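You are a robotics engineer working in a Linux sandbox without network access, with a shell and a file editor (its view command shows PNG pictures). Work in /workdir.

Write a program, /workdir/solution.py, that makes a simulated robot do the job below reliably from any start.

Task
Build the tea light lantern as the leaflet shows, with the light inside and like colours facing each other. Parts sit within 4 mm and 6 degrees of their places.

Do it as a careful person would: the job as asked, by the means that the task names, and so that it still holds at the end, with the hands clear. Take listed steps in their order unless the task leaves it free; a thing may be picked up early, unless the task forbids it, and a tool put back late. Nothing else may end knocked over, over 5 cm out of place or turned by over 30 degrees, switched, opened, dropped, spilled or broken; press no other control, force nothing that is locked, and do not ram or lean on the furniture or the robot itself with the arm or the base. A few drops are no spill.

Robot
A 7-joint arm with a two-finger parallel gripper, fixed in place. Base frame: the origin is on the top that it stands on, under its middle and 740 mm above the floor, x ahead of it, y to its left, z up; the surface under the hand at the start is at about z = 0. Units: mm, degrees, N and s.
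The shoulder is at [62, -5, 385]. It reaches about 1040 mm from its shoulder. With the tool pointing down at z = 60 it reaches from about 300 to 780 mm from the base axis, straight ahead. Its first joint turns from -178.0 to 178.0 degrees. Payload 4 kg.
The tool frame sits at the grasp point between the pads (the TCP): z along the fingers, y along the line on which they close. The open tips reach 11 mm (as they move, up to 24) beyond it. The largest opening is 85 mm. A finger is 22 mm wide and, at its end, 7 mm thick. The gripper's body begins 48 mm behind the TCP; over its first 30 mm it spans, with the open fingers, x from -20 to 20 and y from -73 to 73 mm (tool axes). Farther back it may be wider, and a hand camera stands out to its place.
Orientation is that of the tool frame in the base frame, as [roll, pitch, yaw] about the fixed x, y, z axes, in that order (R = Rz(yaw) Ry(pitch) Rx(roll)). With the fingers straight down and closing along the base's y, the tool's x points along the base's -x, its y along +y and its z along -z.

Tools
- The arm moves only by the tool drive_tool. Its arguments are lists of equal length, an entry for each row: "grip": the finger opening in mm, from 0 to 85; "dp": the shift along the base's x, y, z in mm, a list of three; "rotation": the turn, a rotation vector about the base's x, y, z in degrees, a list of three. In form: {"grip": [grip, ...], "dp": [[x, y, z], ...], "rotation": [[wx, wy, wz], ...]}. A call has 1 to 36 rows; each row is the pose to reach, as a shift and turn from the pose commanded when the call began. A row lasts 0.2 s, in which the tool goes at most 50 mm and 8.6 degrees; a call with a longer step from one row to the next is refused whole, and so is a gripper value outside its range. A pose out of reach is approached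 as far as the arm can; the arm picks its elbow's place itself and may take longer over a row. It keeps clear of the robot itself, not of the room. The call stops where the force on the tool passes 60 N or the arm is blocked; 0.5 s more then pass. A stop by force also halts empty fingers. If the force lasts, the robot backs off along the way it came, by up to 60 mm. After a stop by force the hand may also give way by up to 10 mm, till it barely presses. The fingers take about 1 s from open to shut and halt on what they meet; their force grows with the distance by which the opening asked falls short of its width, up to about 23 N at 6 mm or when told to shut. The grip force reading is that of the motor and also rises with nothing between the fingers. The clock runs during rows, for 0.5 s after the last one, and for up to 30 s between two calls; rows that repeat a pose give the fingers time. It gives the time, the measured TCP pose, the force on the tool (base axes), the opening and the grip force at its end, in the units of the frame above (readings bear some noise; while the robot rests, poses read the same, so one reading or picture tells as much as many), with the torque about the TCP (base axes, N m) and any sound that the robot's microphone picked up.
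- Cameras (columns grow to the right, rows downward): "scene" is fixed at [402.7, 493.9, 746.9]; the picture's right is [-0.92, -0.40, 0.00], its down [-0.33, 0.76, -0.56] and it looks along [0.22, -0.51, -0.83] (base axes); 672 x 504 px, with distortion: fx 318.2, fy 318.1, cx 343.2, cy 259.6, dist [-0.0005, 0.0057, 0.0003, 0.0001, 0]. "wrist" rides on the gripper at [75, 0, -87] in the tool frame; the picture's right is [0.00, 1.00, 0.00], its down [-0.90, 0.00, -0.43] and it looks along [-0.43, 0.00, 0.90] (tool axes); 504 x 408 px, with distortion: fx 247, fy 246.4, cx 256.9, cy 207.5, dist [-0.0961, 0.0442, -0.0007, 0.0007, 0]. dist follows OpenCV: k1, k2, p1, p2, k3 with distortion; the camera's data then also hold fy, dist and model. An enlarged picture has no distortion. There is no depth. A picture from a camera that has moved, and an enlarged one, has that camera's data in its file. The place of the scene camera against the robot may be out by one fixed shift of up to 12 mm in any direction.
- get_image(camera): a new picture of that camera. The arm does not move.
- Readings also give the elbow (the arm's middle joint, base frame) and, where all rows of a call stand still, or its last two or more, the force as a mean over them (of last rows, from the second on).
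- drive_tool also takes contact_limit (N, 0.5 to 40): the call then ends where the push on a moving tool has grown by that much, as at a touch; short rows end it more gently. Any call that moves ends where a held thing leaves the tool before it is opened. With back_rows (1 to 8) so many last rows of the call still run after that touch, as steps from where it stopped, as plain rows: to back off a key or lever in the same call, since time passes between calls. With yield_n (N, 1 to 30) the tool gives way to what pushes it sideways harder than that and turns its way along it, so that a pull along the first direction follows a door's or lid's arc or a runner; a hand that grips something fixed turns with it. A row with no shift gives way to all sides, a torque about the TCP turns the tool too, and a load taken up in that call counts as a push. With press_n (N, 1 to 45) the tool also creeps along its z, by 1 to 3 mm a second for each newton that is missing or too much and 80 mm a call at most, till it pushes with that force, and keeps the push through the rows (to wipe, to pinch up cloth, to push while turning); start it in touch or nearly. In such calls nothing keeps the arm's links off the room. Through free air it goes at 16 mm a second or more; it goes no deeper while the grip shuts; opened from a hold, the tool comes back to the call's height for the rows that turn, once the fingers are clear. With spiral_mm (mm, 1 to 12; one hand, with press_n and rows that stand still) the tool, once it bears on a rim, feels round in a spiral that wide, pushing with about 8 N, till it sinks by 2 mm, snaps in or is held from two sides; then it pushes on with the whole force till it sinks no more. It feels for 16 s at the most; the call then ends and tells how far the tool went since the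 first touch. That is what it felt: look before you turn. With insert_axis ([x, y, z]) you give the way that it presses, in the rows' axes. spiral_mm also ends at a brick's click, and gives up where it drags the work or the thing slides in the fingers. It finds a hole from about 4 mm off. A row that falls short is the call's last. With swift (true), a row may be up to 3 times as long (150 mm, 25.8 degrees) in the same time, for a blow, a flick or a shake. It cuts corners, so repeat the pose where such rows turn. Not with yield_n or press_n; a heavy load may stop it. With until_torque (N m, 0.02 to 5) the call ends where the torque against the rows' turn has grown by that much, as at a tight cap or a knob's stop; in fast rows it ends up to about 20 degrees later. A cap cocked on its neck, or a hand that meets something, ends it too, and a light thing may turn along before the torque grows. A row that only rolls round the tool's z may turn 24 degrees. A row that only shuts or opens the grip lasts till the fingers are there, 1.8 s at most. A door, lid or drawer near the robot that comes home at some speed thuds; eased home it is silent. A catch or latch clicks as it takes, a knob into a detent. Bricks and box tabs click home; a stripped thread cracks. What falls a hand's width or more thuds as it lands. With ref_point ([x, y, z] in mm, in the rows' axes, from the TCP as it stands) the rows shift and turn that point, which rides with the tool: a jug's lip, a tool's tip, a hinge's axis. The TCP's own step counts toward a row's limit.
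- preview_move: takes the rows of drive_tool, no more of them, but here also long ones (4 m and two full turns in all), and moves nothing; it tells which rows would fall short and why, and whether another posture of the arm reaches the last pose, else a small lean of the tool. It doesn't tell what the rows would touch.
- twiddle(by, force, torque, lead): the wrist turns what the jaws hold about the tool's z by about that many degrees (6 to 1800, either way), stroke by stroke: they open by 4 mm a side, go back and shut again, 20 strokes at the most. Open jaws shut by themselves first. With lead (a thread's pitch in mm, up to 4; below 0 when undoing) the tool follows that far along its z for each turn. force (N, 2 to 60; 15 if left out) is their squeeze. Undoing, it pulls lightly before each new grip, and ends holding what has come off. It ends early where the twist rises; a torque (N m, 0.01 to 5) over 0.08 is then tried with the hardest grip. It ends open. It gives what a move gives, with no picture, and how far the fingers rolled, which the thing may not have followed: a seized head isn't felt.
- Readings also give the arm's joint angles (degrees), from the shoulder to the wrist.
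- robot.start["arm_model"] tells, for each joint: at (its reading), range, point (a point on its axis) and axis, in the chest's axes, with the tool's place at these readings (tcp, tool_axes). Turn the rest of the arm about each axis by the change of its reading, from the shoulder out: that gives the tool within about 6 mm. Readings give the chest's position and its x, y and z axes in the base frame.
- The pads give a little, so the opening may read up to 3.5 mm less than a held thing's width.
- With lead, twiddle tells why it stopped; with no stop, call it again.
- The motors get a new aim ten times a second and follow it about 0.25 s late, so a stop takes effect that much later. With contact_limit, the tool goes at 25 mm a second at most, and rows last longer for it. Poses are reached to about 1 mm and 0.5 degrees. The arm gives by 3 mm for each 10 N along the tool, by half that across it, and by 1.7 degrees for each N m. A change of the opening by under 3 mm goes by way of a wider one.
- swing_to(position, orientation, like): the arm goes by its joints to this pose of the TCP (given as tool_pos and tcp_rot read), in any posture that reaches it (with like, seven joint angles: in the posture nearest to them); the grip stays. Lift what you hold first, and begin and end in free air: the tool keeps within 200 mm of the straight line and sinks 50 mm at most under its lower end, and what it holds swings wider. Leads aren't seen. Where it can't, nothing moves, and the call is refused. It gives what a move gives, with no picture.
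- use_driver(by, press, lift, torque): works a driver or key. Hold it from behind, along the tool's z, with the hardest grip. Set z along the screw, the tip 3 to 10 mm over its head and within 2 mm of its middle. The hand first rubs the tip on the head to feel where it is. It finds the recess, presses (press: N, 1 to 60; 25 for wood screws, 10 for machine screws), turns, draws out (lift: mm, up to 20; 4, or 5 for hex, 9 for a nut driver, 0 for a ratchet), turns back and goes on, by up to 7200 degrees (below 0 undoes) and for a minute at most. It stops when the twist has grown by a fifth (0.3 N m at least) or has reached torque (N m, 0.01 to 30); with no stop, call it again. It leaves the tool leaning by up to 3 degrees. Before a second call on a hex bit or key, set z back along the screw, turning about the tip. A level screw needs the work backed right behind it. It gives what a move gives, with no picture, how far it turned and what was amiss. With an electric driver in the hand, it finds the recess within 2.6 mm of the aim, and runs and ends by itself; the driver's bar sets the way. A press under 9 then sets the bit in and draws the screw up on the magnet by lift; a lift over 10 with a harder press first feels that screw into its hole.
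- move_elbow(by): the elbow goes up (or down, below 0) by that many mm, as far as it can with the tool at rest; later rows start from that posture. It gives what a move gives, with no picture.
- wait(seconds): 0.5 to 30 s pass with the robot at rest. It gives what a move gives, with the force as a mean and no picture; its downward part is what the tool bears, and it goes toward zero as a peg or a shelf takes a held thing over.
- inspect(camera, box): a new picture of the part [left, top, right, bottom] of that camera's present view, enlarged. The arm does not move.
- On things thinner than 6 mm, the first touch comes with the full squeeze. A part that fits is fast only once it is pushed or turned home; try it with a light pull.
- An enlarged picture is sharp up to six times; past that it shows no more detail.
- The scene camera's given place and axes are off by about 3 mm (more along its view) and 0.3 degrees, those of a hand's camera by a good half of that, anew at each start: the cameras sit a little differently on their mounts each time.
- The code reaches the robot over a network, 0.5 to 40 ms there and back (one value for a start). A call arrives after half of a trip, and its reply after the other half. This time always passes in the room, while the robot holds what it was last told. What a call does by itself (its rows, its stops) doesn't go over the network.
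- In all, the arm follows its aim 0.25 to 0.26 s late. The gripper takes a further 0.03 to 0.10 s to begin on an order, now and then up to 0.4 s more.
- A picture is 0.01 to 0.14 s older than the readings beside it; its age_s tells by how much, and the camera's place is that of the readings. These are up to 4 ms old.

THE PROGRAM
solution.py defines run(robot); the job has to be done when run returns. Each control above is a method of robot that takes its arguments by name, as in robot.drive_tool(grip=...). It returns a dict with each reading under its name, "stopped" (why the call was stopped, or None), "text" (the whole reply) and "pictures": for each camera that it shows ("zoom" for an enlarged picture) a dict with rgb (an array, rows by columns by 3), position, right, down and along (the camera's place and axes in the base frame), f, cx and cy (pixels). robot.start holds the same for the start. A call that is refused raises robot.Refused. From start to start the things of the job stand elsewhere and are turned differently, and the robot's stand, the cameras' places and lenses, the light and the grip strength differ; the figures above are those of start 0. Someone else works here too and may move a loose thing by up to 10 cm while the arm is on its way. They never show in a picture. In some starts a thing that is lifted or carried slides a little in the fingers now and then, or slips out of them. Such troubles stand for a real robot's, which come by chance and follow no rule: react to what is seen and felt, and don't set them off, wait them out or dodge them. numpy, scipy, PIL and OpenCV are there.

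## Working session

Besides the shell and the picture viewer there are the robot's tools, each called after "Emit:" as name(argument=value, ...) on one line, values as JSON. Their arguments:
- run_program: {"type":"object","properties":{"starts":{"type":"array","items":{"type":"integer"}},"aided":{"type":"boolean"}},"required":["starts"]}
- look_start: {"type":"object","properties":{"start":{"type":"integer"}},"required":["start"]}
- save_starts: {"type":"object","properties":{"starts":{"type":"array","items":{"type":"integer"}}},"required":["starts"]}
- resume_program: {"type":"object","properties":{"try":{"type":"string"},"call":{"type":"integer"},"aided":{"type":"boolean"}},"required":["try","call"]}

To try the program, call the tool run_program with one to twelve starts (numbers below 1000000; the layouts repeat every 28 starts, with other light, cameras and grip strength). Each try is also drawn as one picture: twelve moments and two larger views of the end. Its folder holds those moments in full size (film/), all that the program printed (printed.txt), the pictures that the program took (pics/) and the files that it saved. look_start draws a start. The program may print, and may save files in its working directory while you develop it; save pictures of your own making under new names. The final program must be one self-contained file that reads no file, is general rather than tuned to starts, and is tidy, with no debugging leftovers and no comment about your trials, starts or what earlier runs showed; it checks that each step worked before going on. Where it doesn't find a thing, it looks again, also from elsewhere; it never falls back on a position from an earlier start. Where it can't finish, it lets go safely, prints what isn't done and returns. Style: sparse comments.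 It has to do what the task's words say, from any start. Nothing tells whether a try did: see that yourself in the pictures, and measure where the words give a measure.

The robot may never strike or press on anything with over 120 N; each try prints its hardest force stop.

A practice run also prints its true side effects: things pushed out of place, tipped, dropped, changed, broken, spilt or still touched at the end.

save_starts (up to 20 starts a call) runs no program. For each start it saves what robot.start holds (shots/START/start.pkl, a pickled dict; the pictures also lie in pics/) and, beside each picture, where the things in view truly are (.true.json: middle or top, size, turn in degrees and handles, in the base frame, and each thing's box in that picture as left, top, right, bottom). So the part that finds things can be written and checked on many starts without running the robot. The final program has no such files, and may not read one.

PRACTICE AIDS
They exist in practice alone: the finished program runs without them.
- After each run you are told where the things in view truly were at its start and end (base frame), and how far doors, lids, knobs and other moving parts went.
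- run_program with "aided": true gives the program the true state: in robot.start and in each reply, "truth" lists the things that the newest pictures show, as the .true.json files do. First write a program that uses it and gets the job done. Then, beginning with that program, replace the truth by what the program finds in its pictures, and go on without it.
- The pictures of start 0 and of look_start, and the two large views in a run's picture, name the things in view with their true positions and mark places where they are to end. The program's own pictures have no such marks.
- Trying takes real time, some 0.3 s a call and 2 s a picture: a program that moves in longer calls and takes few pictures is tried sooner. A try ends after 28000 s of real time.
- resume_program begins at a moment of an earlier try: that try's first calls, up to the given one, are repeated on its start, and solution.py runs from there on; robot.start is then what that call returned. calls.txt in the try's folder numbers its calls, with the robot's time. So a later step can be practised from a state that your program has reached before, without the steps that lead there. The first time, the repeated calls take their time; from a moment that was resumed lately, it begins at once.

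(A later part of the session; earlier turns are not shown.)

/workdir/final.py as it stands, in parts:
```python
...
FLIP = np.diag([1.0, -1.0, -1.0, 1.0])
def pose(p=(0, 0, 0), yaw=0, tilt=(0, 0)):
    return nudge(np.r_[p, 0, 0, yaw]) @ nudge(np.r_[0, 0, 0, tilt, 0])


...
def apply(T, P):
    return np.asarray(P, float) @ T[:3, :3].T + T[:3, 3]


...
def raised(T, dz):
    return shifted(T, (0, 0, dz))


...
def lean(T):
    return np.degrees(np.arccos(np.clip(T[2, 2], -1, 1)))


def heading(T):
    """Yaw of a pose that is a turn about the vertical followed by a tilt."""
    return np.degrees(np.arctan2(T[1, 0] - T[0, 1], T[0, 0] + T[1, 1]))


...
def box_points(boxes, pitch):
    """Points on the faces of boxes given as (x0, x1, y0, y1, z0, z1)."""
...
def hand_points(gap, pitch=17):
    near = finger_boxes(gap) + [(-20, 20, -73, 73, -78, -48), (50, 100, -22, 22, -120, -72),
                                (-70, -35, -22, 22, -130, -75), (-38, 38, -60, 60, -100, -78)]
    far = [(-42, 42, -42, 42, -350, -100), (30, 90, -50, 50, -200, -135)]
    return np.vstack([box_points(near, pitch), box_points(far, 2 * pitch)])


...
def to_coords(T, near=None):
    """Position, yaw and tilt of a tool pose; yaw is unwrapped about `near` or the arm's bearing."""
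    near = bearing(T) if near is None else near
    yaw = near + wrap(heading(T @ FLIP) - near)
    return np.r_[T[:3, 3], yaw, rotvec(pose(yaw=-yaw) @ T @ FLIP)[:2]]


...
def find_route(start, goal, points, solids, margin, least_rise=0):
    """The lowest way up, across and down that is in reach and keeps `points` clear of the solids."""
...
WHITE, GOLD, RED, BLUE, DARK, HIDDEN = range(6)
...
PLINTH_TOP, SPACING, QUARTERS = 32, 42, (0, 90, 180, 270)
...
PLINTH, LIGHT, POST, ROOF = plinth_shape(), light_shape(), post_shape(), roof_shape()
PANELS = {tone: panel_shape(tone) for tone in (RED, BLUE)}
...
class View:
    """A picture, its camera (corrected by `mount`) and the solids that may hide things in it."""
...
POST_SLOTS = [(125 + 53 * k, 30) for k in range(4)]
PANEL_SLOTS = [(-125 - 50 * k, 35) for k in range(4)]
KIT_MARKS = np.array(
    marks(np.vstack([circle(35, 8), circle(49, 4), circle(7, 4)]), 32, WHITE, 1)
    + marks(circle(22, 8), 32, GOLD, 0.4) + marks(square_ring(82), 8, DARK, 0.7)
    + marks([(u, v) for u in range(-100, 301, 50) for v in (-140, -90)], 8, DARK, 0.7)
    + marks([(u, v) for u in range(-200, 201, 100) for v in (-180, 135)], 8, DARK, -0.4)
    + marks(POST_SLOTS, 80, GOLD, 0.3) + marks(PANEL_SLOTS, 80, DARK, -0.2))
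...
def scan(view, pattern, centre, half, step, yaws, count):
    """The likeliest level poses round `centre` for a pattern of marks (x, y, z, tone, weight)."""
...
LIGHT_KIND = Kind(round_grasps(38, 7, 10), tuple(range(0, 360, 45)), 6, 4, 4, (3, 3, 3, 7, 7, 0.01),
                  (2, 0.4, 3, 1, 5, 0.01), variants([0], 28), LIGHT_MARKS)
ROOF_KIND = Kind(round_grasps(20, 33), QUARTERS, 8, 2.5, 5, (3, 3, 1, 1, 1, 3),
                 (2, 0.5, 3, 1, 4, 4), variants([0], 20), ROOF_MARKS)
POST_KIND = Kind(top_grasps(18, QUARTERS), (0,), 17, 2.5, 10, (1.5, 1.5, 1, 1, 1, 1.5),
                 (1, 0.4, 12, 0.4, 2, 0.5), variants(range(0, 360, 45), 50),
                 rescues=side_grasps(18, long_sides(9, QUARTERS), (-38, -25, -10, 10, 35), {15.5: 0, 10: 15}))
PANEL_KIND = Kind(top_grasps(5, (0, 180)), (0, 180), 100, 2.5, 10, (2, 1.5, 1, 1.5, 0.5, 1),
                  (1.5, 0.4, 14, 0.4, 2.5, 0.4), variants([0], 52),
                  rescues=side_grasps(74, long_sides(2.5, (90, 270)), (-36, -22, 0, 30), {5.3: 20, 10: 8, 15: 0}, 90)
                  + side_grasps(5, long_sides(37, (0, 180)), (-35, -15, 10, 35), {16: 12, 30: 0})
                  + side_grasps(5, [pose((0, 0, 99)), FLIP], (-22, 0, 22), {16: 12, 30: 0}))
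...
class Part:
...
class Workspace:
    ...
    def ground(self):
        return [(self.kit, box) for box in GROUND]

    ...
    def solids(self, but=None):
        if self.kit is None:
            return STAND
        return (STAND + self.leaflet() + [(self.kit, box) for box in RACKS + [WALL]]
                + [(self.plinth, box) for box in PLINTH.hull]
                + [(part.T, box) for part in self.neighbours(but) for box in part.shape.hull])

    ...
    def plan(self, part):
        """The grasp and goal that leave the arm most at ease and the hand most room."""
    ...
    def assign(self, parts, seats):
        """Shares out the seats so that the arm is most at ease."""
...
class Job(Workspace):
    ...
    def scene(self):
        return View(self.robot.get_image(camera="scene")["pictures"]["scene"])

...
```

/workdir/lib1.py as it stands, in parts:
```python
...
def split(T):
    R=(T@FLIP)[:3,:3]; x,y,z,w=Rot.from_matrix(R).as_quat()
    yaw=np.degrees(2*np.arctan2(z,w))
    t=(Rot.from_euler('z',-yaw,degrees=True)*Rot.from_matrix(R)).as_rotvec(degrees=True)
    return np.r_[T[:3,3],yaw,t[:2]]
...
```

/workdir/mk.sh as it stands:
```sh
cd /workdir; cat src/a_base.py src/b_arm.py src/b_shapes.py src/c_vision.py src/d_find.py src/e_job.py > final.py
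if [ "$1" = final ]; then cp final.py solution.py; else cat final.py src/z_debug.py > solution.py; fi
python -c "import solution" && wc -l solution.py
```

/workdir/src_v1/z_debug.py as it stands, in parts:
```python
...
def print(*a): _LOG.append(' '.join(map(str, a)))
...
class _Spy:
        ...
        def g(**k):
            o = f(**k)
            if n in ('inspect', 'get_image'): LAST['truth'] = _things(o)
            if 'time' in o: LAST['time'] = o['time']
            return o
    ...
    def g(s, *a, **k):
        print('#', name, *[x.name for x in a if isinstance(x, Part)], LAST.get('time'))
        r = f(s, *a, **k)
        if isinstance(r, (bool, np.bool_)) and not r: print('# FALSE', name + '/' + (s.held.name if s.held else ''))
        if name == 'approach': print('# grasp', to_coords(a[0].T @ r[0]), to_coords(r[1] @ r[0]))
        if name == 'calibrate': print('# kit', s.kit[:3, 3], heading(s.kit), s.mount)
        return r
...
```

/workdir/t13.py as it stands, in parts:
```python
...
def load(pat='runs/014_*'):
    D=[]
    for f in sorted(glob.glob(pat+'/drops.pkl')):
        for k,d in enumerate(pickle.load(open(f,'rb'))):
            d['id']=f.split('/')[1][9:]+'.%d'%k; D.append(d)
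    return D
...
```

```bash
cd /workdir; head -n 380 src/e_job.py
```

```text
# ---------------------------------------------------------------- grasps

PITCHES = range(-45, 46, 5)


@dataclass(eq=False)
class Grasp:
    cost: float
    T: np.ndarray  # the tool in the part's frame
    width: float
    opening: float
    shallow: bool = False  # the finger tips have to go right down to what the part lies on


def top_grasps(width, yaws):
    return [Grasp(0.6 * abs(pitch), pose((0, 0, 79), yaw, (0, pitch)) @ FLIP, width, width + 21)
            for yaw in yaws for pitch in PITCHES]


def round_grasps(width, *levels):
    """Grasps of a short cylinder, with the lower corner of the finger tips at one of the levels."""
    return [Grasp(0.6 * abs(pitch) + 6 * (z - levels[0]), pose((0, 0, z), yaw, (0, pitch)) @ FLIP
                  @ pose((-np.clip(0.35 * pitch, -7, 7), 0, -finger_reach(width))), width, width + 23)
            for yaw in range(0, 360, 15) for pitch in PITCHES for z in levels]


def side_grasps(width, sides, places, depths, steepest=60):
    """Grasps that come in over a side, given as a frame with z outwards and y on the closing line.

    `places` lie along its x; `depths` of the finger tips' leading corner map to their costs.
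    """
    return [Grasp(cost + 0.05 * abs(x), side @ pose((x, 0, -depth), yaw, (0, pitch)) @ FLIP
                  @ pose((-11 * np.sign(pitch), 0, -finger_reach(width))), width, min(width + 14, 85), depth < 6)
            for side in sides for x in places for depth, cost in depths.items() for yaw in (0, 180)
            for pitch in range(-steepest, steepest + 1, 15)]


def long_sides(distance, yaws, turn=0):
    """Frames on the sides of an upright part, halfway up, with x along it or turned from there."""
    return [pose(yaw=yaw) @ pose((distance, 0, 50), 0, (0, 90)) @ pose(yaw=turn) for yaw in yaws]


def variants(yaws, z):
    """Turns about the axis, and end for end about the height z."""
    return np.array([pose((0, 0, z), yaw, (flip, 0)) @ pose((0, 0, -z)) for flip in (0, 180) for yaw in yaws])


@dataclass
class Kind:
    grasps: list
    turns: tuple  # yaws at which it fits its seat
    entry: float  # how far it goes into its seat
    home: float  # how near its seat it may be let go
    slack: float  # how far it may slide in the fingers
    loose: tuple  # uncertainty of its pose when it stands
    held: tuple  # and when it is held
    variants: np.ndarray  # poses that look alike at first sight
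    marks: np.ndarray = None
    rescues: list = ()  # grasps for when it has fallen over


LIGHT_KIND = Kind(round_grasps(38, 7, 10), tuple(range(0, 360, 45)), 6, 4, 4, (3, 3, 3, 7, 7, 0.01),
                  (2, 0.4, 3, 1, 5, 0.01), variants([0], 28), LIGHT_MARKS)
ROOF_KIND = Kind(round_grasps(20, 33), QUARTERS, 8, 2.5, 5, (3, 3, 1, 1, 1, 3),
                 (2, 0.5, 3, 1, 4, 4), variants([0], 20), ROOF_MARKS)
POST_KIND = Kind(top_grasps(18, QUARTERS), (0,), 17, 2.5, 10, (1.5, 1.5, 1, 1, 1, 1.5),
                 (1, 0.4, 12, 0.4, 2, 0.5), variants(range(0, 360, 45), 50),
                 rescues=side_grasps(18, long_sides(9, QUARTERS), (-38, -25, -10, 10, 35), {15.5: 0, 10: 15}))
PANEL_KIND = Kind(top_grasps(5, (0, 180)), (0, 180), 100, 2.5, 10, (2, 1.5, 1, 1.5, 0.5, 1),
                  (1.5, 0.4, 14, 0.4, 2.5, 0.4), variants([0], 52),
                  rescues=side_grasps(74, long_sides(2.5, (90, 270)), (-36, -22, 0, 30), {5.3: 20, 10: 8, 15: 0}, 90)
                  + side_grasps(5, long_sides(37, (0, 180)), (-35, -15, 10, 35), {16: 12, 30: 0})
                  + side_grasps(5, [pose((0, 0, 99)), FLIP], (-22, 0, 22), {16: 12, 30: 0}))


def grip_frame(T):
    """At the TCP, with y along the closing line and x level."""
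    x = unit(np.cross(T[:3, 1], (0, 0, 1)))
    F = T.copy()
    F[:3, 0], F[:3, 2] = x, np.cross(x, T[:3, 1])
    return F


def drawn_back(T, distance):
    """A tool pose moved upwards, square to the closing line."""
    return shifted(T, distance * grip_frame(T)[:3, 2])


# ---------------------------------------------------------------- the job

GROUND = [(-900, 900, -600, 600, -50, 0), (-320, 320, -165, 115, -50, 8)]
RACKS = [(110, 299, 15, 45, 0, 27.7), (-285, -115, -9, 79, 0, 29.7)]
WALL = (-900, 900, -600, -415, 0, 1500)
LEAFLET = pose((0, -192, 0), 0, (31, 0)), (-330, 330, -60, 0, 0, 315)
RING = [(pose(yaw=yaw), (20, 25, -6, 6, 32, 38)) for yaw in range(0, 360, 30)]
FREE_SPOTS = [(u, -90, 8) for u in (-240, -150, 150, 240)] + [(u, 190, 0) for u in (-160, 0, 160)]
PALM = (-20, 10, -45, 45, -90, -52)
HOPS = 1.6 * np.array([(0, 0), (0, 0), (0, 1), (0, -1), (1, 0), (-1, 0), (1, 1), (-1, -1), (1, -1), (-1, 1)])


@dataclass(eq=False)
class Part:
    name: str
    kind: Kind
    shape: Shape
    T: np.ndarray = None
    slot: np.ndarray = None  # in its rack
    seat: np.ndarray = None  # on the plinth
    done: bool = False
    handled: bool = False
    failed: list = field(default_factory=list)  # grasps that came to nothing


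@dataclass
class Plan:
    cost: float
    grasp: Grasp = None
    goal: np.ndarray = None
    entry: float = 0


class Workspace:
    """What stands where, and what the hand can do there."""

    def __init__(self):
        self.kit = self.plinth = None
        self.parts = []

    def neighbours(self, part):
        return [other for other in self.parts if other is not part and other.T is not None]

    def ground(self):
        return [(self.kit, box) for box in GROUND]

    def leaflet(self):
        return [(self.kit @ LEAFLET[0], LEAFLET[1])]

    def solids(self, but=None):
        if self.kit is None:
            return STAND
        return (STAND + self.leaflet() + [(self.kit, box) for box in RACKS + [WALL]]
                + [(self.plinth, box) for box in PLINTH.hull]
                + [(part.T, box) for part in self.neighbours(but) for box in part.shape.hull])

    def cover(self, but=None):
        """What may hide a part's edges."""
        return ([(self.kit, box) for box in RACKS] + [(self.plinth, box) for box in PLINTH.boxes]
                + [(part.T, box) for part in self.neighbours(but) for box in part.shape.boxes])

    def lookalikes(self, part):
        same = [other for other in self.neighbours(part) if other.shape.tone == part.shape.tone]
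        return (self.leaflet() + [(self.plinth @ T, box) for T, box in RING if part.shape.tone == GOLD]
                + [(other.T, box) for other in same for box in other.shape.hull])

    def seats(self, part, seat):
        return [Plan(0, None, self.plinth @ seat @ pose(yaw=turn), part.kind.entry) for turn in part.kind.turns]

    def stands(self, part):
        """Where a fallen part can be stood up: in its rack, in its socket any way round, or part way into its grooves."""
        seat, post = self.plinth @ part.seat, part.kind is POST_KIND
        turns = [pose(yaw=turn) for turn in (QUARTERS if post else part.kind.turns)]
        goals = [Plan(40, None, base @ turn, 17 if post else 22) for base in [part.slot] + [seat] * post for turn in turns]
        return goals + [Plan(0.5 * z, None, raised(seat @ turn, z), 100 - z) for z in (30, 45) for turn in turns if not post]

    def beds(self, part):
        """Free places to lay a fallen part, so that it is easy to take up again."""
        solids, places = self.solids(part), []
        for spot, turn in itertools.product(apply(self.kit, FREE_SPOTS), (-60, 0, 60)):
            F = pose(spot, bearing(pose(spot) @ FLIP) + turn)
            T = F @ pose((-40, 0, 20), 0, (0, -45)) @ FLIP
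            points = np.vstack([apply(T, hand_points(85)), apply(F, box_points([(-60, 60, -45, 45, 0, 20)], 15))])
            places.append((strain(T) + 4 * max(0, 15 - clearance(points, solids)), F))
        goals = []
        for cost, F in sorted(places, key=lambda place: place[0])[:5]:
            for roll, tilt in itertools.product(QUARTERS, (0, 40, -40)):
                T = F @ pose(tilt=(0, tilt - 90)) @ pose(-part.shape.middle(), roll)
                lowest = apply(T, part.shape.corners())[:, 2].min()
                goals.append(Plan(cost + abs(tilt), None, raised(T, F[2, 3] - lowest), 0))
        return goals

    def options(self, part, grasps, goals, base=0):
        """Plans within the arm's reach, the easiest first."""
        found = []
        for grasp in grasps:
            G = part.T @ grasp.T
            cost = base + grasp.cost + strain(G) + strain(drawn_back(G, 85))
            if cost < np.inf:
                cost += 25 * max(0, sum(max(apart(grasp.T, other.T)) < 18 for other in part.failed) - 1)
                found += [Plan(cost + to.cost + strain(to.goal @ grasp.T) + strain(raised(to.goal @ grasp.T, to.entry + 40)),
                               grasp, to.goal, to.entry) for to in goals]
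        return sorted(found, key=lambda option: option.cost)

    def crowding(self, T, opening, solids):
        """Cost of the hand's nearness to things; its finger tips may just touch what is under them."""
        points = hand_points(opening, 6)
        tips = points[:, 2] > finger_reach(opening) - 12
        points = apply(T, points) + np.outer(tips, (0, 0, 3))
        room = clearance(points, solids)
        return 0.3 * max(0, 12 - room) ** 2 + 60 * max(0, 2.5 - min(room, clearance(points, self.ground())))

    def plan(self, part):
        """The grasp and goal that leave the arm most at ease and the hand most room."""
        kind, solids, best = part.kind, self.solids(part), Plan(np.inf)
        seats = self.seats(part, part.seat)

        @functools.cache
        def pick(grasp):
            G = part.T @ grasp.T
            palm = hand_points(grasp.opening, 6)
            palm = apply(grasp.T, palm[palm[:, 2] < -46])
            return (60 * max(0, 1 - clearance(palm, [(np.eye(4), box) for box in part.shape.hull]))
                    + max(self.crowding(drawn_back(G, d), gap, solids)
                          for d, gap in ((0, grasp.width), (0, grasp.opening), (30, grasp.opening))))

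        for base, grasps, goals in ((0, kind.grasps, lambda: seats),
                                    (100, kind.rescues, lambda: seats + self.stands(part)),
                                    (220, kind.rescues, lambda: self.beds(part))):
            if best.cost <= base or not grasps:
                break
            for option in self.options(part, grasps, goals(), base):
                if option.cost >= best.cost:
                    break
                option.cost += pick(option.grasp)
                if option.cost < best.cost:
                    option.cost += self.crowding(option.goal @ option.grasp.T, option.grasp.opening, solids)
                    best = min(best, option, key=lambda plan: plan.cost)
        return best

    def assign(self, parts, seats):
        """Shares out the seats so that the arm is most at ease."""
        if len(parts) > 1:
            costs = np.array([[(self.options(part, part.kind.grasps, self.seats(part, seat)) + [Plan(np.inf)])[0].cost
                               for seat in seats] for part in parts])
            order = min(itertools.permutations(range(len(seats))), key=lambda order: np.trace(costs[:, order]))
            seats = [seats[k] for k in order]
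        for part, seat in zip(parts, seats):
            part.seat = seat


class Job(Workspace):
    def __init__(self, robot):
        super().__init__()
        self.robot, self.arm = robot, Arm(robot)
        self.eye = View(robot.start["pictures"]["wrist"])
        self.camera = inv(self.arm.T) @ self.eye.given
        self.mount = np.zeros(6)
        self.held = self.grasp = self.in_hand = None
        self.upset = False  # something fell, and may have hit what was built

    # -------------------------------------------- moving

    def go(self, T):
        """Takes the hand, and what it holds, over everything to a pose; False if it didn't get there."""
        arm, points = self.arm, hand_points(round(max(self.arm.opening, self.arm.gap)))
        solids = self.solids(self.held)
        if self.held:
            box = np.array(self.held.shape.bounds) - (0, 0, 0, 0, 12, 0)
            points = np.vstack([points, apply(self.in_hand, box_points([box], 15))])
            solids = solids + self.ground()
        for margin in (12, 8, 4):
            route = find_route(arm.coords(), to_coords(T), points, solids, margin)
            if route is None:
                continue
            if arm.travel(route):
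                return True
            if self.held and not self.holding():
                break
            arm.slide((0, 0, 40))
        return False

    def hover(self, spot, distance, yaw, aside=0):
        """Points the hand at a spot from above, as nearly at this yaw as is easy."""
        radial, points, solids = bearing(pose(spot) @ FLIP), hand_points(self.arm.opening), self.solids()
        options = []
        for tilt, turn in itertools.product(range(-45, 46, 15), range(-180, 180, 45)):
            T = pose(spot, radial, (0, tilt)) @ pose(yaw=yaw + turn - radial) @ pose((aside, 0, distance)) @ FLIP
            options.append((strain(T) + abs(tilt) + 20 * abs(np.sin(np.radians(turn))) + abs(turn) / 40, T))
        for cost, T in sorted(options, key=lambda option: option[0]):
            if cost < np.inf and clearance(apply(T, points), solids) > 25:
                return self.go(T)
        return False

    # -------------------------------------------- looking

    def view(self, points=None):
        """A picture of the hand's camera, enlarged round some points."""
        arm, size = self.arm, self.eye.size
        if points is None:
            picture = self.robot.get_image(camera="wrist")["pictures"]["wrist"]
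        else:
            uv = self.eye.project(points, arm.T @ self.camera)
            half = size / 2 * np.clip((np.ptp(uv, axis=0) / size).max(), 1 / 6, 1)
            middle = np.clip((uv.min(0) + uv.max(0)) / 2, half, size - half)
            box = np.r_[middle - half, middle + half].tolist()
            picture = self.robot.inspect(camera="wrist", box=box)["pictures"]["zoom"]
        return View(picture, self.mount, [(arm.T, box) for box in finger_boxes(arm.gap) + [PALM]])

    def scene(self):
        return View(self.robot.get_image(camera="scene")["pictures"]["scene"])

    def plinth_view(self):
        return self.view(apply(self.plinth, np.c_[oblong(68), [PLINTH_TOP] * 4]))

    def see(self, part, guess, widen=1):
        """Measures a resting part near a guess; False if it isn't there."""
        view = self.view(apply(guess, part.shape.corners(10 * widen)))
        T, found = locate([view], part.shape, guess, widen * np.array(part.kind.loose), others=self.cover(part))
        if found < 0.6:
            return False
        part.T = pose(T[:3, 3], heading(T)) if part.kind is LIGHT_KIND and lean(T) < 5 else T
        return True

    def see_plinth(self):
        """The plinth has some play in its holder."""
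        others = [(part.T, box) for part in self.neighbours(None) for box in part.shape.boxes]
        T, found = locate([self.plinth_view()], PLINTH, self.plinth, (0.7, 0.7, 0.1, 0.02, 0.02, 0.5), None, others, 1)
        if found > 0.5:
            self.plinth = T

    def find_kit(self):
        arm = self.arm
        start = arm.coords()
        side = np.sign(start[3] - bearing(arm.T))
        for twist in (100, 0, -100):
            here, high = arm.coords(), np.r_[start[:2], 380]
            arm.travel([here, np.r_[high, here[3:]], np.r_[high, bearing(arm.T) + side * twist, 0, 0]])
            for look in (self.scene, self.view):
                for score, guess in scan(look(), KIT_MARKS, (300, 0), 650, 5, range(0, 360, 5), 2):
                    self.kit = self.plinth = guess
                    if score > 1.7 and self.hover(guess[:3, 3], 350, heading(guess) + 90) and self.confirm_kit():
                        return
        self.kit = self.plinth = None
        raise Failure("the plinth was not found")

    def confirm_kit(self):
        self.plinth = scan(self.view(), KIT_MARKS, self.kit[:3, 3], 45, 3, range(0, 360, 3), 1)[0][1]
        self.plinth, found = locate([self.plinth_view()], PLINTH, self.plinth, (4, 4, 2, 0.1, 0.1, 2.5))
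        self.kit = self.plinth = pose(self.plinth[:3, 3] * (1, 1, 0), heading(self.plinth))
        return found > 0.6

    def calibrate(self):
        """Finds the plinth and the camera's mount together, from pictures taken all round."""
        views = [self.plinth_view()]
        centre = pose(self.kit[:3, 3], bearing(self.kit @ FLIP))
        for x, y, z, turn, tilt in ((100, 0, 230, 90, 0), (-130, 0, 230, 90, 0), (0, 0, 130, 90, 0),
                                    (-60, 0, 190, 30, -15), (60, 0, 190, -30, 15), (0, 0, 130, -90, 0)):
            T = centre @ pose((x, y, z), turn, (0, tilt)) @ FLIP
            if strain(T) < np.inf and self.go(T):
                views.append(self.plinth_view())
        sigma = np.array([5, 5, 0.15, 0.1, 0.1, 2, 2, 2, 2, 0.3, 0.3, 0.3])
        d, _, found, _ = refine(views, PLINTH, self.kit, self.kit, sigma, np.zeros(12),
                                reaches=(5, 4, 3, 2, 1, 0.5, 0.3, 0.3))
        if found < 0.7:
            raise Failure("the plinth could not be measured")
        T = self.kit @ nudge(d[:6])
        self.kit = self.plinth = pose(T[:3, 3], heading(T))
        self.mount = d[6:]

    def read_panels(self, panels):
        """Tells the red panels from the blue ones by their top edges."""
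        tops = np.array([apply(part.T, [(x, 0, 99) for x in range(-30, 31, 5)]) for part in panels])
        for turn in (90, 0, 45):
            self.hover(tops.mean((0, 1)), 200, heading(self.kit) + turn)
            view = self.view(np.vstack([apply(part.T, part.shape.corners(5)) for part in panels]))
            found = sample(view.tones, view.project(tops)).mean(1)
            redness = found[:, RED] - found[:, BLUE]
            if sum(redness > 0.25) == sum(redness < -0.25) == 2:
                for part, red in zip(panels, redness > 0):
                    part.name, part.shape = ("red panel", PANELS[RED]) if red else ("blue panel", PANELS[BLUE])
                return
        raise Failure("two red and two blue panels were not found")

    def survey(self, part, spot, half):
        """Looks at a spot from three sides; returns the pictures and the part's rough pose, if it shows."""
        radial = bearing(pose(spot) @ FLIP)
        side = np.sign(self.arm.coords()[3] - bearing(self.arm.T)) or 1
        views = [self.view(spot + box_points([block(half, -30, 40)], 500)) for turn in (100, 0, -100)
                 if self.hover(spot, 120 + half, radial + side * turn, 45)]
```

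```bash
cd /workdir; tail -n +381 src/e_job.py; echo ------; cat src/z_debug.py; echo -----; cat src/exp2.py; echo ----; cat t12.py
```

```text
        if len(views) < 2:
            return views, None
        T, gain = match_skin(views, part.shape, spot, half, self.lookalikes(part))
        return views, T if gain > 0.012 else None

    def identify(self, part, spot, half):
        """Measures a part that may lie or lean any way round, within `half` of a spot."""
        views, T = self.survey(part, spot, half)
        if T is not None and (half > 80 or norm(apply(T, part.shape.middle()) - spot) > 30):
            views, T = self.survey(part, apply(T, part.shape.middle()), 72)
        if T is None:
            return False
        sigma = np.array([6, 6, 6, 10, 10, 0.01 if part.kind is LIGHT_KIND else 10])
        T, found = best_variant(views, part.shape, T, part.kind.variants, sigma, self.cover(part) + self.ground())
        if found > 0.6:
            part.T = T
        return found > 0.6

    def spot_upright(self, part, spot, distance):
        """Finds the light or the roof where it stands on the board or the table."""
        return (self.hover(spot, distance, heading(self.kit) + 90)
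                and any(self.see(part, guess, 1.5) for guess in self.guesses(part, self.view(), spot, 3)))

    def guesses(self, part, view, spot, count):
        view.screens += self.solids(part)
        yaws, z = ([0], 4) if part.kind is LIGHT_KIND else (range(0, 90, 4), 8)
        return [raised(T, z) for _, T in scan(view, part.kind.marks, spot, 500, 3, yaws, count)]

    def lookouts(self, part):
        """Places to look at for a part, the likeliest first."""
        if part.T is not None:
            last = part.T[:3, 3] * (1, 1, 0)
            yield last + 0.35 * part.handled * (self.kit[:3, 3] - last), 260
        yield self.kit[:3, 3], 350
        if part.kind.marks is not None:
            for guess in self.guesses(part, self.scene(), self.kit[:3, 3], 2):
                yield guess[:3, 3], 260
        for spot in ((250, 0, 0), (-250, 0, 0), (0, 220, 0), (0, -90, 0)):
            yield apply(self.kit, spot), 300

    def search(self, part):
        """Looks for a part, first as it is likeliest to rest and then every other way."""
        def upright(spot, distance):
            return part.kind.marks is not None and self.spot_upright(part, spot, distance)

        def fallen(spot, _):
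            return self.identify(part, spot, 120 if part.kind is LIGHT_KIND else 200)

        for ways in [(fallen, upright)] if part.handled else [(upright,), (fallen,)]:
            if any(way(*place) for place in self.lookouts(part) for way in ways):
                return
        raise Failure(f"the {part.name} was not found")

    # -------------------------------------------- handling

    def approach(self, part):
        """Brings the open fingers round a part; returns the plan for it."""
        arm = self.arm
        for _ in range(10):
            plan, planned = self.plan(part), part.T
            if plan.grasp is None:
                raise Failure(f"the {part.name} is out of reach")
            grasp = plan.grasp
            arm.opening = grasp.opening
            if self.go(drawn_back(planned @ grasp.T, 85)):
                arm.lift_elbow()
                if not self.see(part, planned):
                    self.search(part)
                elif max(apart(planned, part.T)) < 8 and self.descend(part, grasp):
                    return plan
            part.failed.append(grasp)
        raise Failure(f"the fingers did not get round the {part.name}")

    def descend(self, part, grasp):
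        arm, up = self.arm, grip_frame(part.T @ grasp.T)[:3, 2]
        if (arm.servo(drawn_back(part.T @ grasp.T, 50), 0.6, contact_limit=5)
                and arm.slide(-47 * up, 5, contact_limit=5) and self.see(part, part.T)
                and apart(arm.T, part.T @ grasp.T)[0] < 7 and arm.servo(part.T @ grasp.T, 0.7, contact_limit=5)):
            if grasp.shallow:  # feel the ground; the tips move forwards as the fingers shut
                advance = (finger_reach(grasp.width) - finger_reach(grasp.opening)) * -(arm.T[:3, 2] @ up)
                arm.slide(-(advance + 3) * up, 1, contact_limit=3)
                arm.slide((advance - 0.3) * up)
            return True
        arm.slide(60 * up)
        return False

    def holding(self):
        return self.arm.opening + 2.5 < self.arm.gap < self.grasp.width + 3

    def gauge(self):
        """Measures how the part sits in the fingers; False if it has gone."""
        arm, part = self.arm, self.held
        guess = arm.T @ self.in_hand
        if not self.holding():
            return False
        view = self.view(apply(guess, part.shape.corners(8, 2 * part.kind.slack)))
        for sigma in (part.kind.held, np.add(part.kind.held, (3, 0, 0, 1, 10, 1))):
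            T, found = locate([view], part.shape, guess, sigma, grip_frame(arm.T), self.cover(part))
            if found > 0.6:
                self.in_hand = inv(arm.T) @ T
                break
        return True

    def take(self, part, grasp):
        """Grips and lifts a part; False if it did not come up well held."""
        arm = self.arm
        arm.grip(max(grasp.width - 8, 0))
        off = inv(part.T @ grasp.T) @ arm.T
        gripped = inv(grasp.T @ nudge(np.r_[off[:3, 3], rotvec(off)] * (1, 0, 1, 0, 1, 0)))
        self.held, self.grasp, self.in_hand, part.handled = part, grasp, gripped, True
        if grasp.shallow:
            arm.slide((0, 0, 3), 0.7)
        free = self.holding() and arm.slide((0, 0, 45), 5, contact_limit=15)
        return self.gauge() and free and apart(self.in_hand, gripped, part.shape.middle())[0] < part.kind.slack

    def lower(self, goal, entry):
        """Feels the held part home, lifting and shifting it when it lands on a rim."""
        arm = self.arm

        def left():
            return (arm.T @ self.in_hand)[2, 3] - goal[2, 3]

        for hop in HOPS if entry else HOPS[:1]:
            above = raised(goal @ pose(np.r_[hop, 0]), entry + 4)
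            if arm.servo(above @ inv(self.in_hand), 0.35, self.in_hand[:3, 3], contact_limit=5):
                if arm.slide((0, 0, -min(left() + 2, 12)), 1.5, contact_limit=4) and entry > 8:
                    arm.slide((0, 0, -left() - 2), 5, contact_limit=7)
            for force in (7, 10, 14, None):
                if not self.gauge():
                    return False
                if left() < (self.held.kind.home if entry else 12):
                    return True
                if force is None or left() > entry - 2 and force > 7:
                    break
                arm.slide((0, 0, -left() - 2), 2 if left() < 20 else 4, contact_limit=force)
            arm.slide((0, 0, entry + 5 - left()), 8)
            if not self.gauge():
                return False
        return False

    def carry(self, goal, entry):
        """Takes the held part to a place and sets it in there."""
        here = self.arm.T @ self.in_hand
        over = norm((here - goal)[:2, 3]) < 12 and apart(here, goal)[1] < 15
        return ((over or self.go(raised(goal, entry + 28) @ inv(self.in_hand)))
                and self.gauge() and self.lower(goal, entry))

    def release(self):
        arm, part = self.arm, self.held
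        if self.holding():
            part.T = arm.T @ self.in_hand
        self.held = None
        arm.grip(min(self.grasp.width + 16, 85))
        arm.line(drawn_back(arm.aim, 80), 30)

    def put_back(self):
        """Returns the held part to where it was taken from; False if it has fallen."""
        part = self.held
        if self.holding() and not self.carry(part.T, 17 if part.slot is not None else 0) and self.holding():
            self.arm.slide((0, 0, -250), 4, contact_limit=4)
        kept = self.holding()
        self.release()
        return kept

    def seated(self, part, measure):
        """Whether a part sits in its place; `measure` finds it near a guess."""
        self.see_plinth()
        goal = min((plan.goal for plan in self.seats(part, part.seat)), key=lambda T: apart(T, part.T)[1])
        if not measure(part, goal):
            self.search(part)
        goal = min((plan.goal for plan in self.seats(part, part.seat)), key=lambda T: apart(T, part.T)[1])
        off = apply(part.T, part.shape.middle()) - apply(goal, part.shape.middle())
        turn = lean(part.T) if part.kind is LIGHT_KIND else apart(part.T, goal)[1]
        part.done = norm(off[:2]) < 3 and off[2] < 5.5 and turn < 3.5
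        if part.done:
            part.T = goal
        return part.done

    def fit(self, part):
        def look_round(part, _):
            return self.identify(part, apply(part.T, part.shape.middle()), 72)

        for _ in range(10):
            plan = self.approach(part)
            if self.take(part, plan.grasp) and self.carry(plan.goal, plan.entry):
                self.release()
                if self.seated(part, self.see if plan.grasp in part.kind.grasps else look_round):
                    return
                part.failed = []
            elif self.put_back():
                part.failed.append(plan.grasp)
            else:
                self.upset = True
                part.failed.append(plan.grasp)
                self.search(part)
        raise Failure(f"the {part.name} would not go in")

    def review(self):
        """Looks over what is built, and puts right what has been shifted."""
        self.upset = False
        for part in self.parts:
            if part.done and self.hover(self.kit[:3, 3], 300, heading(self.kit) + 90, -40):
                if not self.seated(part, self.see):
                    self.fit(part)

    def build(self):
        self.find_kit()
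        posts = [Part("post", POST_KIND, POST, self.kit @ pose((*slot, 28))) for slot in POST_SLOTS]
        panels = [Part("panel", PANEL_KIND, PANELS[RED], self.kit @ pose((*slot, 8), 90)) for slot in PANEL_SLOTS]
        light, roof = Part("tea light", LIGHT_KIND, LIGHT), Part("roof", ROOF_KIND, ROOF)
        self.parts = [light, *posts, *panels, roof]
        rough = self.kit
        self.calibrate()
        for part in posts + panels:
            part.T = part.slot = self.kit @ inv(rough) @ part.T
        self.read_panels(panels)
        self.search(roof)
        self.search(light)

        def seats(x, y, *turns):
            return [pose(yaw=turn) @ pose((x, y, PLINTH_TOP)) for turn in turns]

        stages = [([light], seats(0, 0, 0)),
                  (posts, seats(-SPACING, -SPACING, *QUARTERS)),
                  ([part for part in panels if part.shape.tone == RED], seats(0, -SPACING, 0, 180)),
                  ([part for part in panels if part.shape.tone == BLUE], seats(0, -SPACING, 90, 270)),
                  ([roof], [pose((0, 0, PLINTH_TOP + 100 - ROOF_KIND.entry))])]
        for parts, places in stages:
            self.assign(parts, places)
            while parts:
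                if self.upset or roof in parts:
                    self.review()
                part = min(parts, key=lambda part: self.plan(part).cost) if len(parts) > 1 else parts[0]
                self.fit(part)
                parts = [other for other in parts if other is not part]

    def leave(self):
        """Sets down what is still held and takes the hand clear."""
        if self.held:
            self.put_back()
        self.arm.slide((0, 0, max(0, 280 - self.arm.T[2, 3])))


def run(robot):
    job = Job(robot)
    try:
        job.build()
        print("The lantern is built.")
    except (Failure, robot.Refused) as problem:
        missing = ", ".join(part.name for part in job.parts if not part.done) or "all parts"
        print(f"Stopped: {problem}. Not in place: {missing}.")
    job.leave()
------


import pickle, sys, time as _time
np.set_printoptions(precision=2, suppress=True, linewidth=220)
REC = []; LAST = {}
_print = print; _LOG = []
def print(*a): _LOG.append(' '.join(map(str, a)))
def _things(o):
    t = o.get('truth')
    return t['things'] if isinstance(t, dict) else t
class _Spy:
    def __init__(s, r): s._r = r; s.start = r.start; s.Refused = r.Refused
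    def __getattr__(s, n):
        f = getattr(s._r, n)
        def g(**k):
            o = f(**k)
            if n in ('inspect', 'get_image'): LAST['truth'] = _things(o)
            if 'time' in o: LAST['time'] = o['time']
            return o
        return g
_drive = Arm.drive
def _d(s, poses, **k):
    r = _drive(s, poses, **k); o = s.reply
    print('    %.1f' % o['time'], sys._getframe(1).f_code.co_name, s.aim[:3, 3], 'err', s.T[:3, 3] - s.aim[:3, 3], 'F', o.get('mean force', o['contact_force']), 'g', o['finger_gap'], k.get('contact_limit', ''), np.round(o['joint angles']).astype(int), 'el', np.round(o['elbow']).astype(int), ('STOP ' + o['stopped'][:60]) if o['stopped'] else '' if r else 'SHORT', [l for l in o['text'].split('\n') if l[:5] in ('heard', 'out o')] or '')
    return r
Arm.drive = _d
_locate = locate
def locate(views, shape, guess, sigma, pivot=None, others=(), tries=5):
    T, q = _locate(views, shape, guess, sigma, pivot, others, tries)
    name = {id(PLINTH): 'plinth', id(LIGHT): 'tea light', id(POST): 'post', id(ROOF): 'roof', id(PANELS[RED]): 'red', id(PANELS[BLUE]): 'blue'}[id(shape)]
    mid = (0, 0, 23 if name == 'plinth' else sum(shape.bounds[4:]) / 2); c = apply(T, mid)
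    L = [t for t in LAST.get('truth') or [] if name in t['name']]
    t = min(L, key=lambda t: norm(t['centre'] - c)) if L else None
    tag = sys._getframe(1).f_code.co_name + '<' + sys._getframe(2).f_code.co_name
    print('  @%d' % len(REC), LAST.get('time'), name, tag, 'q %.2f' % q, c, 'yaw %.1f tilt %.1f' % (heading(T), lean(T)), 'moved', c - apply(guess, mid), *(('ERR', c - t['centre'], t['yaw'], t['tilt']) if t else ()))
    REC.append(dict(tag=name + ' ' + tag, pic=views[0].lens, screens=views[0].screens, mount=JOB.mount, name=name, guess=guess, sigma=sigma, pivot=pivot, others=others, T=T, q=q, truth=t))
    return T, q
def _wrap(name):
    f = getattr(Job, name)
    def g(s, *a, **k):
        print('#', name, *[x.name for x in a if isinstance(x, Part)], LAST.get('time'))
        r = f(s, *a, **k)
        if isinstance(r, (bool, np.bool_)) and not r: print('# FALSE', name + '/' + (s.held.name if s.held else ''))
        if name == 'approach': print('# grasp', to_coords(a[0].T @ r[0]), to_coords(r[1] @ r[0]))
        if name == 'calibrate': print('# kit', s.kit[:3, 3], heading(s.kit), s.mount)
        return r
    setattr(Job, name, g)
for _n in 'find_kit confirm_kit calibrate read_panels search approach take carry lower put_back seated fit leave'.split(): _wrap(_n)
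_init = Job.__init__
def _i(s, robot):
    global JOB
    JOB = s; _init(s, robot)
Job.__init__ = _i
_run = run
def run(robot):
    try: _run(_Spy(robot))
    finally:
        for r in REC: r['pic'] = dict(r['pic'], rgb=cv2.imencode('.png', r['pic']['rgb'])[1])
        pickle.dump(REC, open('rec.pkl', 'wb')); open('log.txt', 'w').write('\n'.join(_LOG) + '\n')
        _print(*[l for l in _LOG if l[:3] in ('The', 'Sto')], 'FALSE:', *[l[8:] for l in _LOG if l[:7] == '# FALSE'])
-----

DATA = []
_carry = Job.carry
class Dropped(Exception): pass
DICE = np.random.default_rng(int(_time.time() * 1000) % 100000)
def _drop(s, goal, entry):
    arm = s.arm
    def travel(route):
        poses = steps(route); k = int(DICE.uniform(0.15, 0.95) * len(poses))
        arm.lift_elbow()
        if k > 6: arm.drive(poses[:k - 5]); arm.lift_elbow(); poses = poses[k - 5:]; k = 5
        rows = poses[:k + 4]; b = arm.aim
        arm.read(arm.robot.drive_tool(grip=[float(arm.opening)] * k + [s.held.kind.width + 5.0] * (len(rows) - k), dp=[(T[:3, 3] - b[:3, 3]).tolist() for T in rows], rotation=[rotvec(T[:3, :3] @ b[:3, :3].T).tolist() for T in rows]))
        arm.aim = rows[-1].copy(); arm.yaw = to_coords(arm.aim, arm.yaw)[3]; arm.opening = s.held.kind.width + 5.0
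        LAST['drop'] = poses[k][:3, 3]
        return True
    arm.travel = travel
    s.go(raised(goal, entry + 28) @ inv(s.in_hand))
    del arm.travel
    raise Dropped
def _record(s, part):
    s.held = None; s.arm.grip(60); s.arm.slide((0, 0, 60)); old = part.T; part.T = None
    name = {'tea light': 'tea light', 'post': 'post', 'roof': 'roof', 'red panel': 'red', 'blue panel': 'blue'}[part.name]
    views = []
    def note(v, tag): views.append(dict(tag=tag, pic=dict(v.lens, rgb=cv2.imencode('.png', v.lens['rgb'])[1]), screens=v.screens, truth=LAST['truth']))
    s.hover(s.kit[:3, 3], 350, heading(s.kit) + 90); note(s.view(), 'over'); note(s.scene(), 'scene')
    known = [apply(p.T, p.middle()) for p in s.parts if p.T is not None] + LAST.setdefault('lost', [])
    L = [t for v in views for t in v['truth'] if name in t['name'] and min(norm(np.array(known) - t['centre'], axis=1)) > 12]
    t = L[0] if L else None
    if t:
        c = np.array(t['centre']); LAST['lost'].append(c)
        for yaw in (90, 210, 330):
            try:
                if s.hover(c, 220, heading(s.kit) + yaw):
                    note(s.view(), 'near'); note(s.view(c + box_points([block(65, -20, 40)], 500)), 'zoom')
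            except Failure: pass
    _print(part.name, 'from', apply(inv(s.kit), old[:3, 3]).round(), 'let go', apply(inv(s.kit), LAST['drop']).round(), 'rests', (apply(inv(s.kit), t['centre']).round(), round(t['yaw'] - heading(s.kit)), t['tilt'], t['foot_top_z']) if t else None)
    DATA.append(dict(name=part.name, old=old, truth=t, views=views, kit=s.kit, plinth=s.plinth, mount=s.mount, lost=list(LAST['lost']), parts=[(p.name, p.T) for p in s.parts if p.T is not None]))
    pickle.dump(DATA, open('drops.pkl', 'wb'))
_fit = Job.fit
def fit(s, part):
    if 'mode' not in LAST: LAST['mode'] = DICE.random() < 0.5
    posts_in = all(p.done for p in s.parts if p.name == 'post')
    p = {'post': 0.7 * LAST['mode'], 'tea light': 1, 'roof': 1}.get(part.name, 0.75 if posts_in else 1)
    if DICE.random() < p:
        grasp, goal = s.approach(part)
        if s.take(part, grasp):
            try: _drop(s, goal, part.kind.entry)
            except Dropped: _record(s, part)
            return
        s.put_back()
    _fit(s, part)
Job.fit = fit
----
import final as f, numpy as np, pickle, glob, json, time
from final import *
np.set_printoptions(precision=1,suppress=True,linewidth=220)
class R: pass
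for d in sorted(glob.glob('/workdir/shots/*'),key=lambda d:int(d.split('/')[-1])):
    s=pickle.load(open(d+'/start.pkl','rb')); tr=json.load(open(glob.glob(d+'/pics/*scene.true.json')[0])); tr=tr['things'] if isinstance(tr,dict) else tr
    r=R(); r.start=s; j=Job(r); g=lambda n:next((t for t in tr if n in t['name']),None)
    K=scan(View(s['pictures']['scene']),KIT_MARKS,(300,0),650,5,range(0,360,15),1)[0][1]
    ps=min([t for t in tr if 'post' in t['name']],key=lambda t:norm(K[:2,3]-t['centre'][:2])); K=pose(ps['centre'][:2]+[0],ps['yaw'])@pose((-125,-30,0)); j.kit=j.plinth=K
    posts = [Part("post", POST_KIND, POST, K @ pose((*slot, 28))) for slot in POST_SLOTS]
    panels = [Part("panel", PANEL_KIND, PANELS[RED], K @ pose((*slot, 8), 90)) for slot in PANEL_SLOTS]
    light, roof = Part("tea light", LIGHT_KIND, LIGHT,pose(np.array(g('tea light')['centre'])-[0,0,19])), Part("roof", ROOF_KIND, ROOF,pose(np.array(g('roof')['centre'])-[0,0,25],g('roof')['yaw']))
    j.parts=[light,*posts,*panels,roof]
    def seats(x, y, *turns): return [pose(yaw=turn) @ pose((x, y, PLINTH_TOP)) for turn in turns]
    o=[]; t0=time.time()
    for parts,places in [([light], seats(0, 0, 0)),(posts, seats(-SPACING, -SPACING, 0, 90, 180, 270)),(panels[::2], seats(0, -SPACING, 0, 180)),(panels[1::2], seats(0, -SPACING, 90, 270)),([roof], [pose((0, 0,124))])]:
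        j.assign(parts,places)
        while parts:
            parts=sorted(parts,key=lambda p:-j.plan(p)[0]); p=parts.pop(); c,gr,goal=j.plan(p)
            if gr is None: o.append('NONE'); continue
            j.arm.opening=p.kind.opening; pts=np.vstack([hand_points(p.kind.opening),apply(inv(gr),box_points([np.array(p.shape.bounds)-(0,0,0,0,12,0)],15))])
            rt=find_route(to_coords(raised(p.T@gr,45)),to_coords(raised(goal@gr,p.kind.entry+28)),pts,j.solids(p),12)
            o.append('%3.0f/%2.0f/%s'%(c,lean(gr@FLIP),'NO' if rt is None else '%3.0f%s'%(rt[1][2]-gr[2,3],'*' if len(rt)>4 else ' '))); p.T=goal
    print(d[-2:],K[:2,3].round(),'%4.0f'%heading(K),*o,'%.0fs'%(time.time()-t0))
```

```bash
cd /workdir; cat > t12.py <<'EOF'
import final as f, numpy as np, pickle, glob, json, time, sys
from final import *
np.set_printoptions(precision=1,suppress=True,linewidth=220)
class R: pass
def layout(d):
    s=pickle.load(open(d+'/start.pkl','rb')); tr=json.load(open(glob.glob(d+'/pics/*scene.true.json')[0])); tr=tr['things'] if isinstance(tr,dict) else tr
    r=R(); r.start=s; j=Job(r); g=lambda n:next((t for t in tr if n in t['name']),None)
    K=scan(View(s['pictures']['scene']),KIT_MARKS,(300,0),650,5,range(0,360,15),1)[0][1]
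    ps=min([t for t in tr if 'post' in t['name']],key=lambda t:norm(K[:2,3]-t['centre'][:2])); K=pose(ps['centre'][:2]+[0],ps['yaw'])@pose((-125,-30,0)); j.kit=j.plinth=K
    posts = [Part("post", POST_KIND, POST, K @ pose((*slot, 28))) for slot in POST_SLOTS]
    panels = [Part("panel", PANEL_KIND, PANELS[RED], K @ pose((*slot, 8), 90)) for slot in PANEL_SLOTS]
    for p in posts+panels: p.slot=p.T
    light, roof = Part("tea light", LIGHT_KIND, LIGHT,pose(np.array(g('tea light')['centre'])-[0,0,19])), Part("roof", ROOF_KIND, ROOF,pose(np.array(g('roof')['centre'])-[0,0,25],g('roof')['yaw']))
    j.parts=[light,*posts,*panels,roof]
    return j,K,light,posts,panels,roof
def seats(x, y, *turns): return [pose(yaw=turn) @ pose((x, y, PLINTH_TOP)) for turn in turns]
if __name__=='__main__':
  for d in sorted(glob.glob('/workdir/shots/*'),key=lambda d:int(d.split('/')[-1]))[int(sys.argv[1])::2]:
    j,K,light,posts,panels,roof=layout(d)
    o=[]; t0=time.time()
    for parts,places in [([light], seats(0, 0, 0)),(posts, seats(-SPACING, -SPACING, 0, 90, 180, 270)),(panels[::2], seats(0, -SPACING, 0, 180)),(panels[1::2], seats(0, -SPACING, 90, 270)),([roof], [pose((0, 0,124))])]:
        j.assign(parts,places)
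        while parts:
            parts=sorted(parts,key=lambda p:-j.plan(p).cost); p=parts.pop(); pl=j.plan(p)
            if pl.grasp is None: o.append('NONE'); continue
            gr,goal=pl.grasp.T,pl.goal
            pts=np.vstack([hand_points(pl.grasp.opening),apply(inv(gr),box_points([np.array(p.shape.bounds)-(0,0,0,0,12,0)],15))])
            rt=find_route(to_coords(raised(p.T@gr,45)),to_coords(raised(goal@gr,p.kind.entry+28)),pts,j.solids(p)+j.ground(),12)
            o.append('%3.0f%s%2.0f/%s'%(pl.cost,'/' if pl.grasp in p.kind.grasps else 'R',lean(gr@FLIP),'NO' if rt is None else '%3.0f%s'%(rt[1][2]-gr[2,3],'*' if len(rt)>4 else ' '))); p.T=goal
    print(d[-2:],K[:2,3].round(),'%4.0f'%heading(K),*o,'%.0fs'%(time.time()-t0),flush=True)
EOF
sh mk.sh; export OMP_NUM_THREADS=1 OPENBLAS_NUM_THREADS=1; (timeout 550 python t12.py 0 > /tmp/a.txt 2>&1 & timeout 550 python t12.py 1 > /tmp/b.txt 2>&1; wait); cat /tmp/a.txt /tmp/b.txt
```

```text
1454 solution.py
/0 [500. 265.] -180   6/ 5/ 75*   1/ 0/133    2/ 0/ 73    6/ 5/103    6/ 5/ 73   23/ 5/173   25/ 0/143*   3/ 0/143   60/25/ 98*  13/20/173  16s
/2 [500. 185.]    0   3/ 0/ 83    4/ 5/193    6/ 5/103    3/ 0/ 73   11/15/ 73   21/ 0/173   25/ 0/143*   2/ 0/173    5/ 5/113    9/15/173  17s
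/4 [550. 185.]    0   6/ 5/ 83*   6/ 5/103   12/15/193    9/ 5/ 73   20/25/ 73   18/ 0/173   25/ 0/143*   3/ 0/173    5/ 0/113    3/ 5/173  18s
/6 [550. 185.]    0  21/20/173    6/ 5/103   12/15/193    9/ 5/ 73   20/25/ 73   18/ 0/173   25/ 0/143*   3/ 0/173    5/ 0/113    0/ 0/173  30s
/9 [550. 235.]    0   2/ 0/ 81   10/ 0/103   12/15/193   13/15/103*  19/25/ 73   18/ 0/173   25/ 0/143*   2/ 0/113    2/ 0/173    3/ 5/173  16s
11 [550. 185.]    0   3/ 0/ 83    6/ 5/103   12/15/193    9/ 5/ 73   20/25/ 73   18/ 0/173   25/ 0/143*   3/ 0/173    5/ 0/113    6/10/173  15s
13 [500. 235.]    0   3/ 0/ 83    7/10/193    9/10/103    5/ 0/ 73   14/15/ 73   18/ 0/173   25/ 0/143*   2/ 0/173    3/ 0/113    3/ 5/173  20s
15 [450. 185.]    0   2/ 0/ 83    2/ 0/193    2/ 0/103    4/ 5/193    3/ 0/ 73   22/ 5/173   25/ 0/143*   5/ 0/173   40/15/113   12/20/173  20s
17 [600.  85.]    0   3/ 0/ 83   14/10/193    4/ 0/ 73   16/15/103   27/30/ 73   19/ 0/173   25/ 0/143*   3/ 0/173    7/ 5/113    5/ 5/173  18s
19 [550. 135.]    0   6/ 0/113    3/ 0/103    7/10/193    4/ 0/ 73   16/20/ 73   20/ 0/173   25/ 0/143*   3/ 0/173    7/ 5/113    6/10/173  21s
21 [500. 185.]    0   4/ 0/ 83    4/ 5/193    6/ 5/103    3/ 0/ 73   11/15/ 73   21/ 0/173   25/ 0/143*   2/ 0/173    5/ 5/113    9/15/173  18s
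23 [500. 265.]  180   2/ 0/ 53    1/ 0/133    2/ 0/ 73    6/ 5/103    6/ 5/ 73   23/ 5/173   25/ 0/143*   3/ 0/143   60/25/ 98*   9/15/173  22s
25 [550. 185.]    0  10/10/ 83*   6/ 5/103   12/15/193    9/ 5/ 73   20/25/ 73   18/ 0/173   25/ 0/143*   3/ 0/173    5/ 0/113    2/ 0/173  19s
27 [550. 185.]    0  19/15/ 83*   6/ 5/103   12/15/193    9/ 5/ 73   20/25/ 73   18/ 0/173   25/ 0/143*   3/ 0/173    5/ 0/113    3/ 5/173  23s
/1 [550. 185.]    0  31/25/ 83*   6/ 5/103   12/15/193    9/ 5/ 73   20/25/ 73   18/ 0/173   25/ 0/143*   3/ 0/173    5/ 0/113    3/ 5/173  30s
/3 [500. 185.]    0  53/45/173*   4/ 5/193    6/ 5/103    3/ 0/ 73   11/15/ 73   21/ 0/173   25/ 0/143*   2/ 0/173    5/ 5/113    5/ 5/173  48s
/5 [ 235. -500.]  -90   6/ 5/ 83*   5/ 5/103   11/15/193   12/10/ 73   20/25/ 73   18/ 0/173   25/ 0/143*   3/ 0/173    5/ 0/113    6/ 5/173  14s
/8 [ 185. -450.]  -90   2/ 0/ 53    4/ 5/193    4/ 0/103    4/ 0/ 73   11/15/ 73   23/ 5/173   25/ 0/143*   4/ 0/173   11/10/113    8/10/173  14s
10 [550. 185.]    0   4/ 0/ 83    6/ 5/103   12/15/193    9/ 5/ 73   20/25/ 73   18/ 0/173   25/ 0/143*   3/ 0/173    5/ 0/113    3/ 5/173  17s
12 [550.  85.]    0  19/20/173    2/ 0/103    6/10/193    4/ 0/ 73   18/20/ 73   22/ 5/173   25/ 0/143*   3/ 0/173   12/10/113    3/ 5/173  23s
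14 [500. 265.] -180   3/ 0/ 83    1/ 0/133    2/ 0/ 73    6/ 5/103    6/ 5/ 73   23/ 5/173   25/ 0/143*   3/ 0/143   60/25/ 98*   9/15/173  17s
16 [550. 135.]    0  18/20/ 83*   3/ 0/103    7/10/193    4/ 0/ 73   16/20/ 73   20/ 0/173   25/ 0/143*   3/ 0/173    7/ 5/113    6/ 5/173  31s
18 [550. 235.]    0   5/ 0/ 79*  10/ 0/103   12/15/193   13/15/103*  19/25/ 73   18/ 0/173   25/ 0/143*   2/ 0/113    2/ 0/173    2/ 0/173  21s
20 [500. 135.]    0   2/ 0/ 53    1/ 0/193    2/ 0/103    8/10/193    4/ 0/ 73   23/ 5/173   25/ 0/143*   4/ 0/173    9/10/113    9/15/173  22s
22 [500. 185.]    0   2/ 0/109*   4/ 5/193    6/ 5/103    3/ 0/ 73   11/15/ 73   21/ 0/173   25/ 0/143*   2/ 0/173    5/ 5/113   12/15/173  23s
24 [500. 265.]  180   9/ 5/109*   1/ 0/133    2/ 0/ 73    6/ 5/103    6/ 5/ 73   23/ 5/173   25/ 0/143*   3/ 0/143   60/25/ 98*   3/ 5/173  17s
26 [500. 265.]  180  14/10/ 83    1/ 0/133    2/ 0/ 73    6/ 5/103    6/ 5/ 73   23/ 5/173   25/ 0/143*   3/ 0/143   60/25/ 98*   3/ 5/173  29s
```

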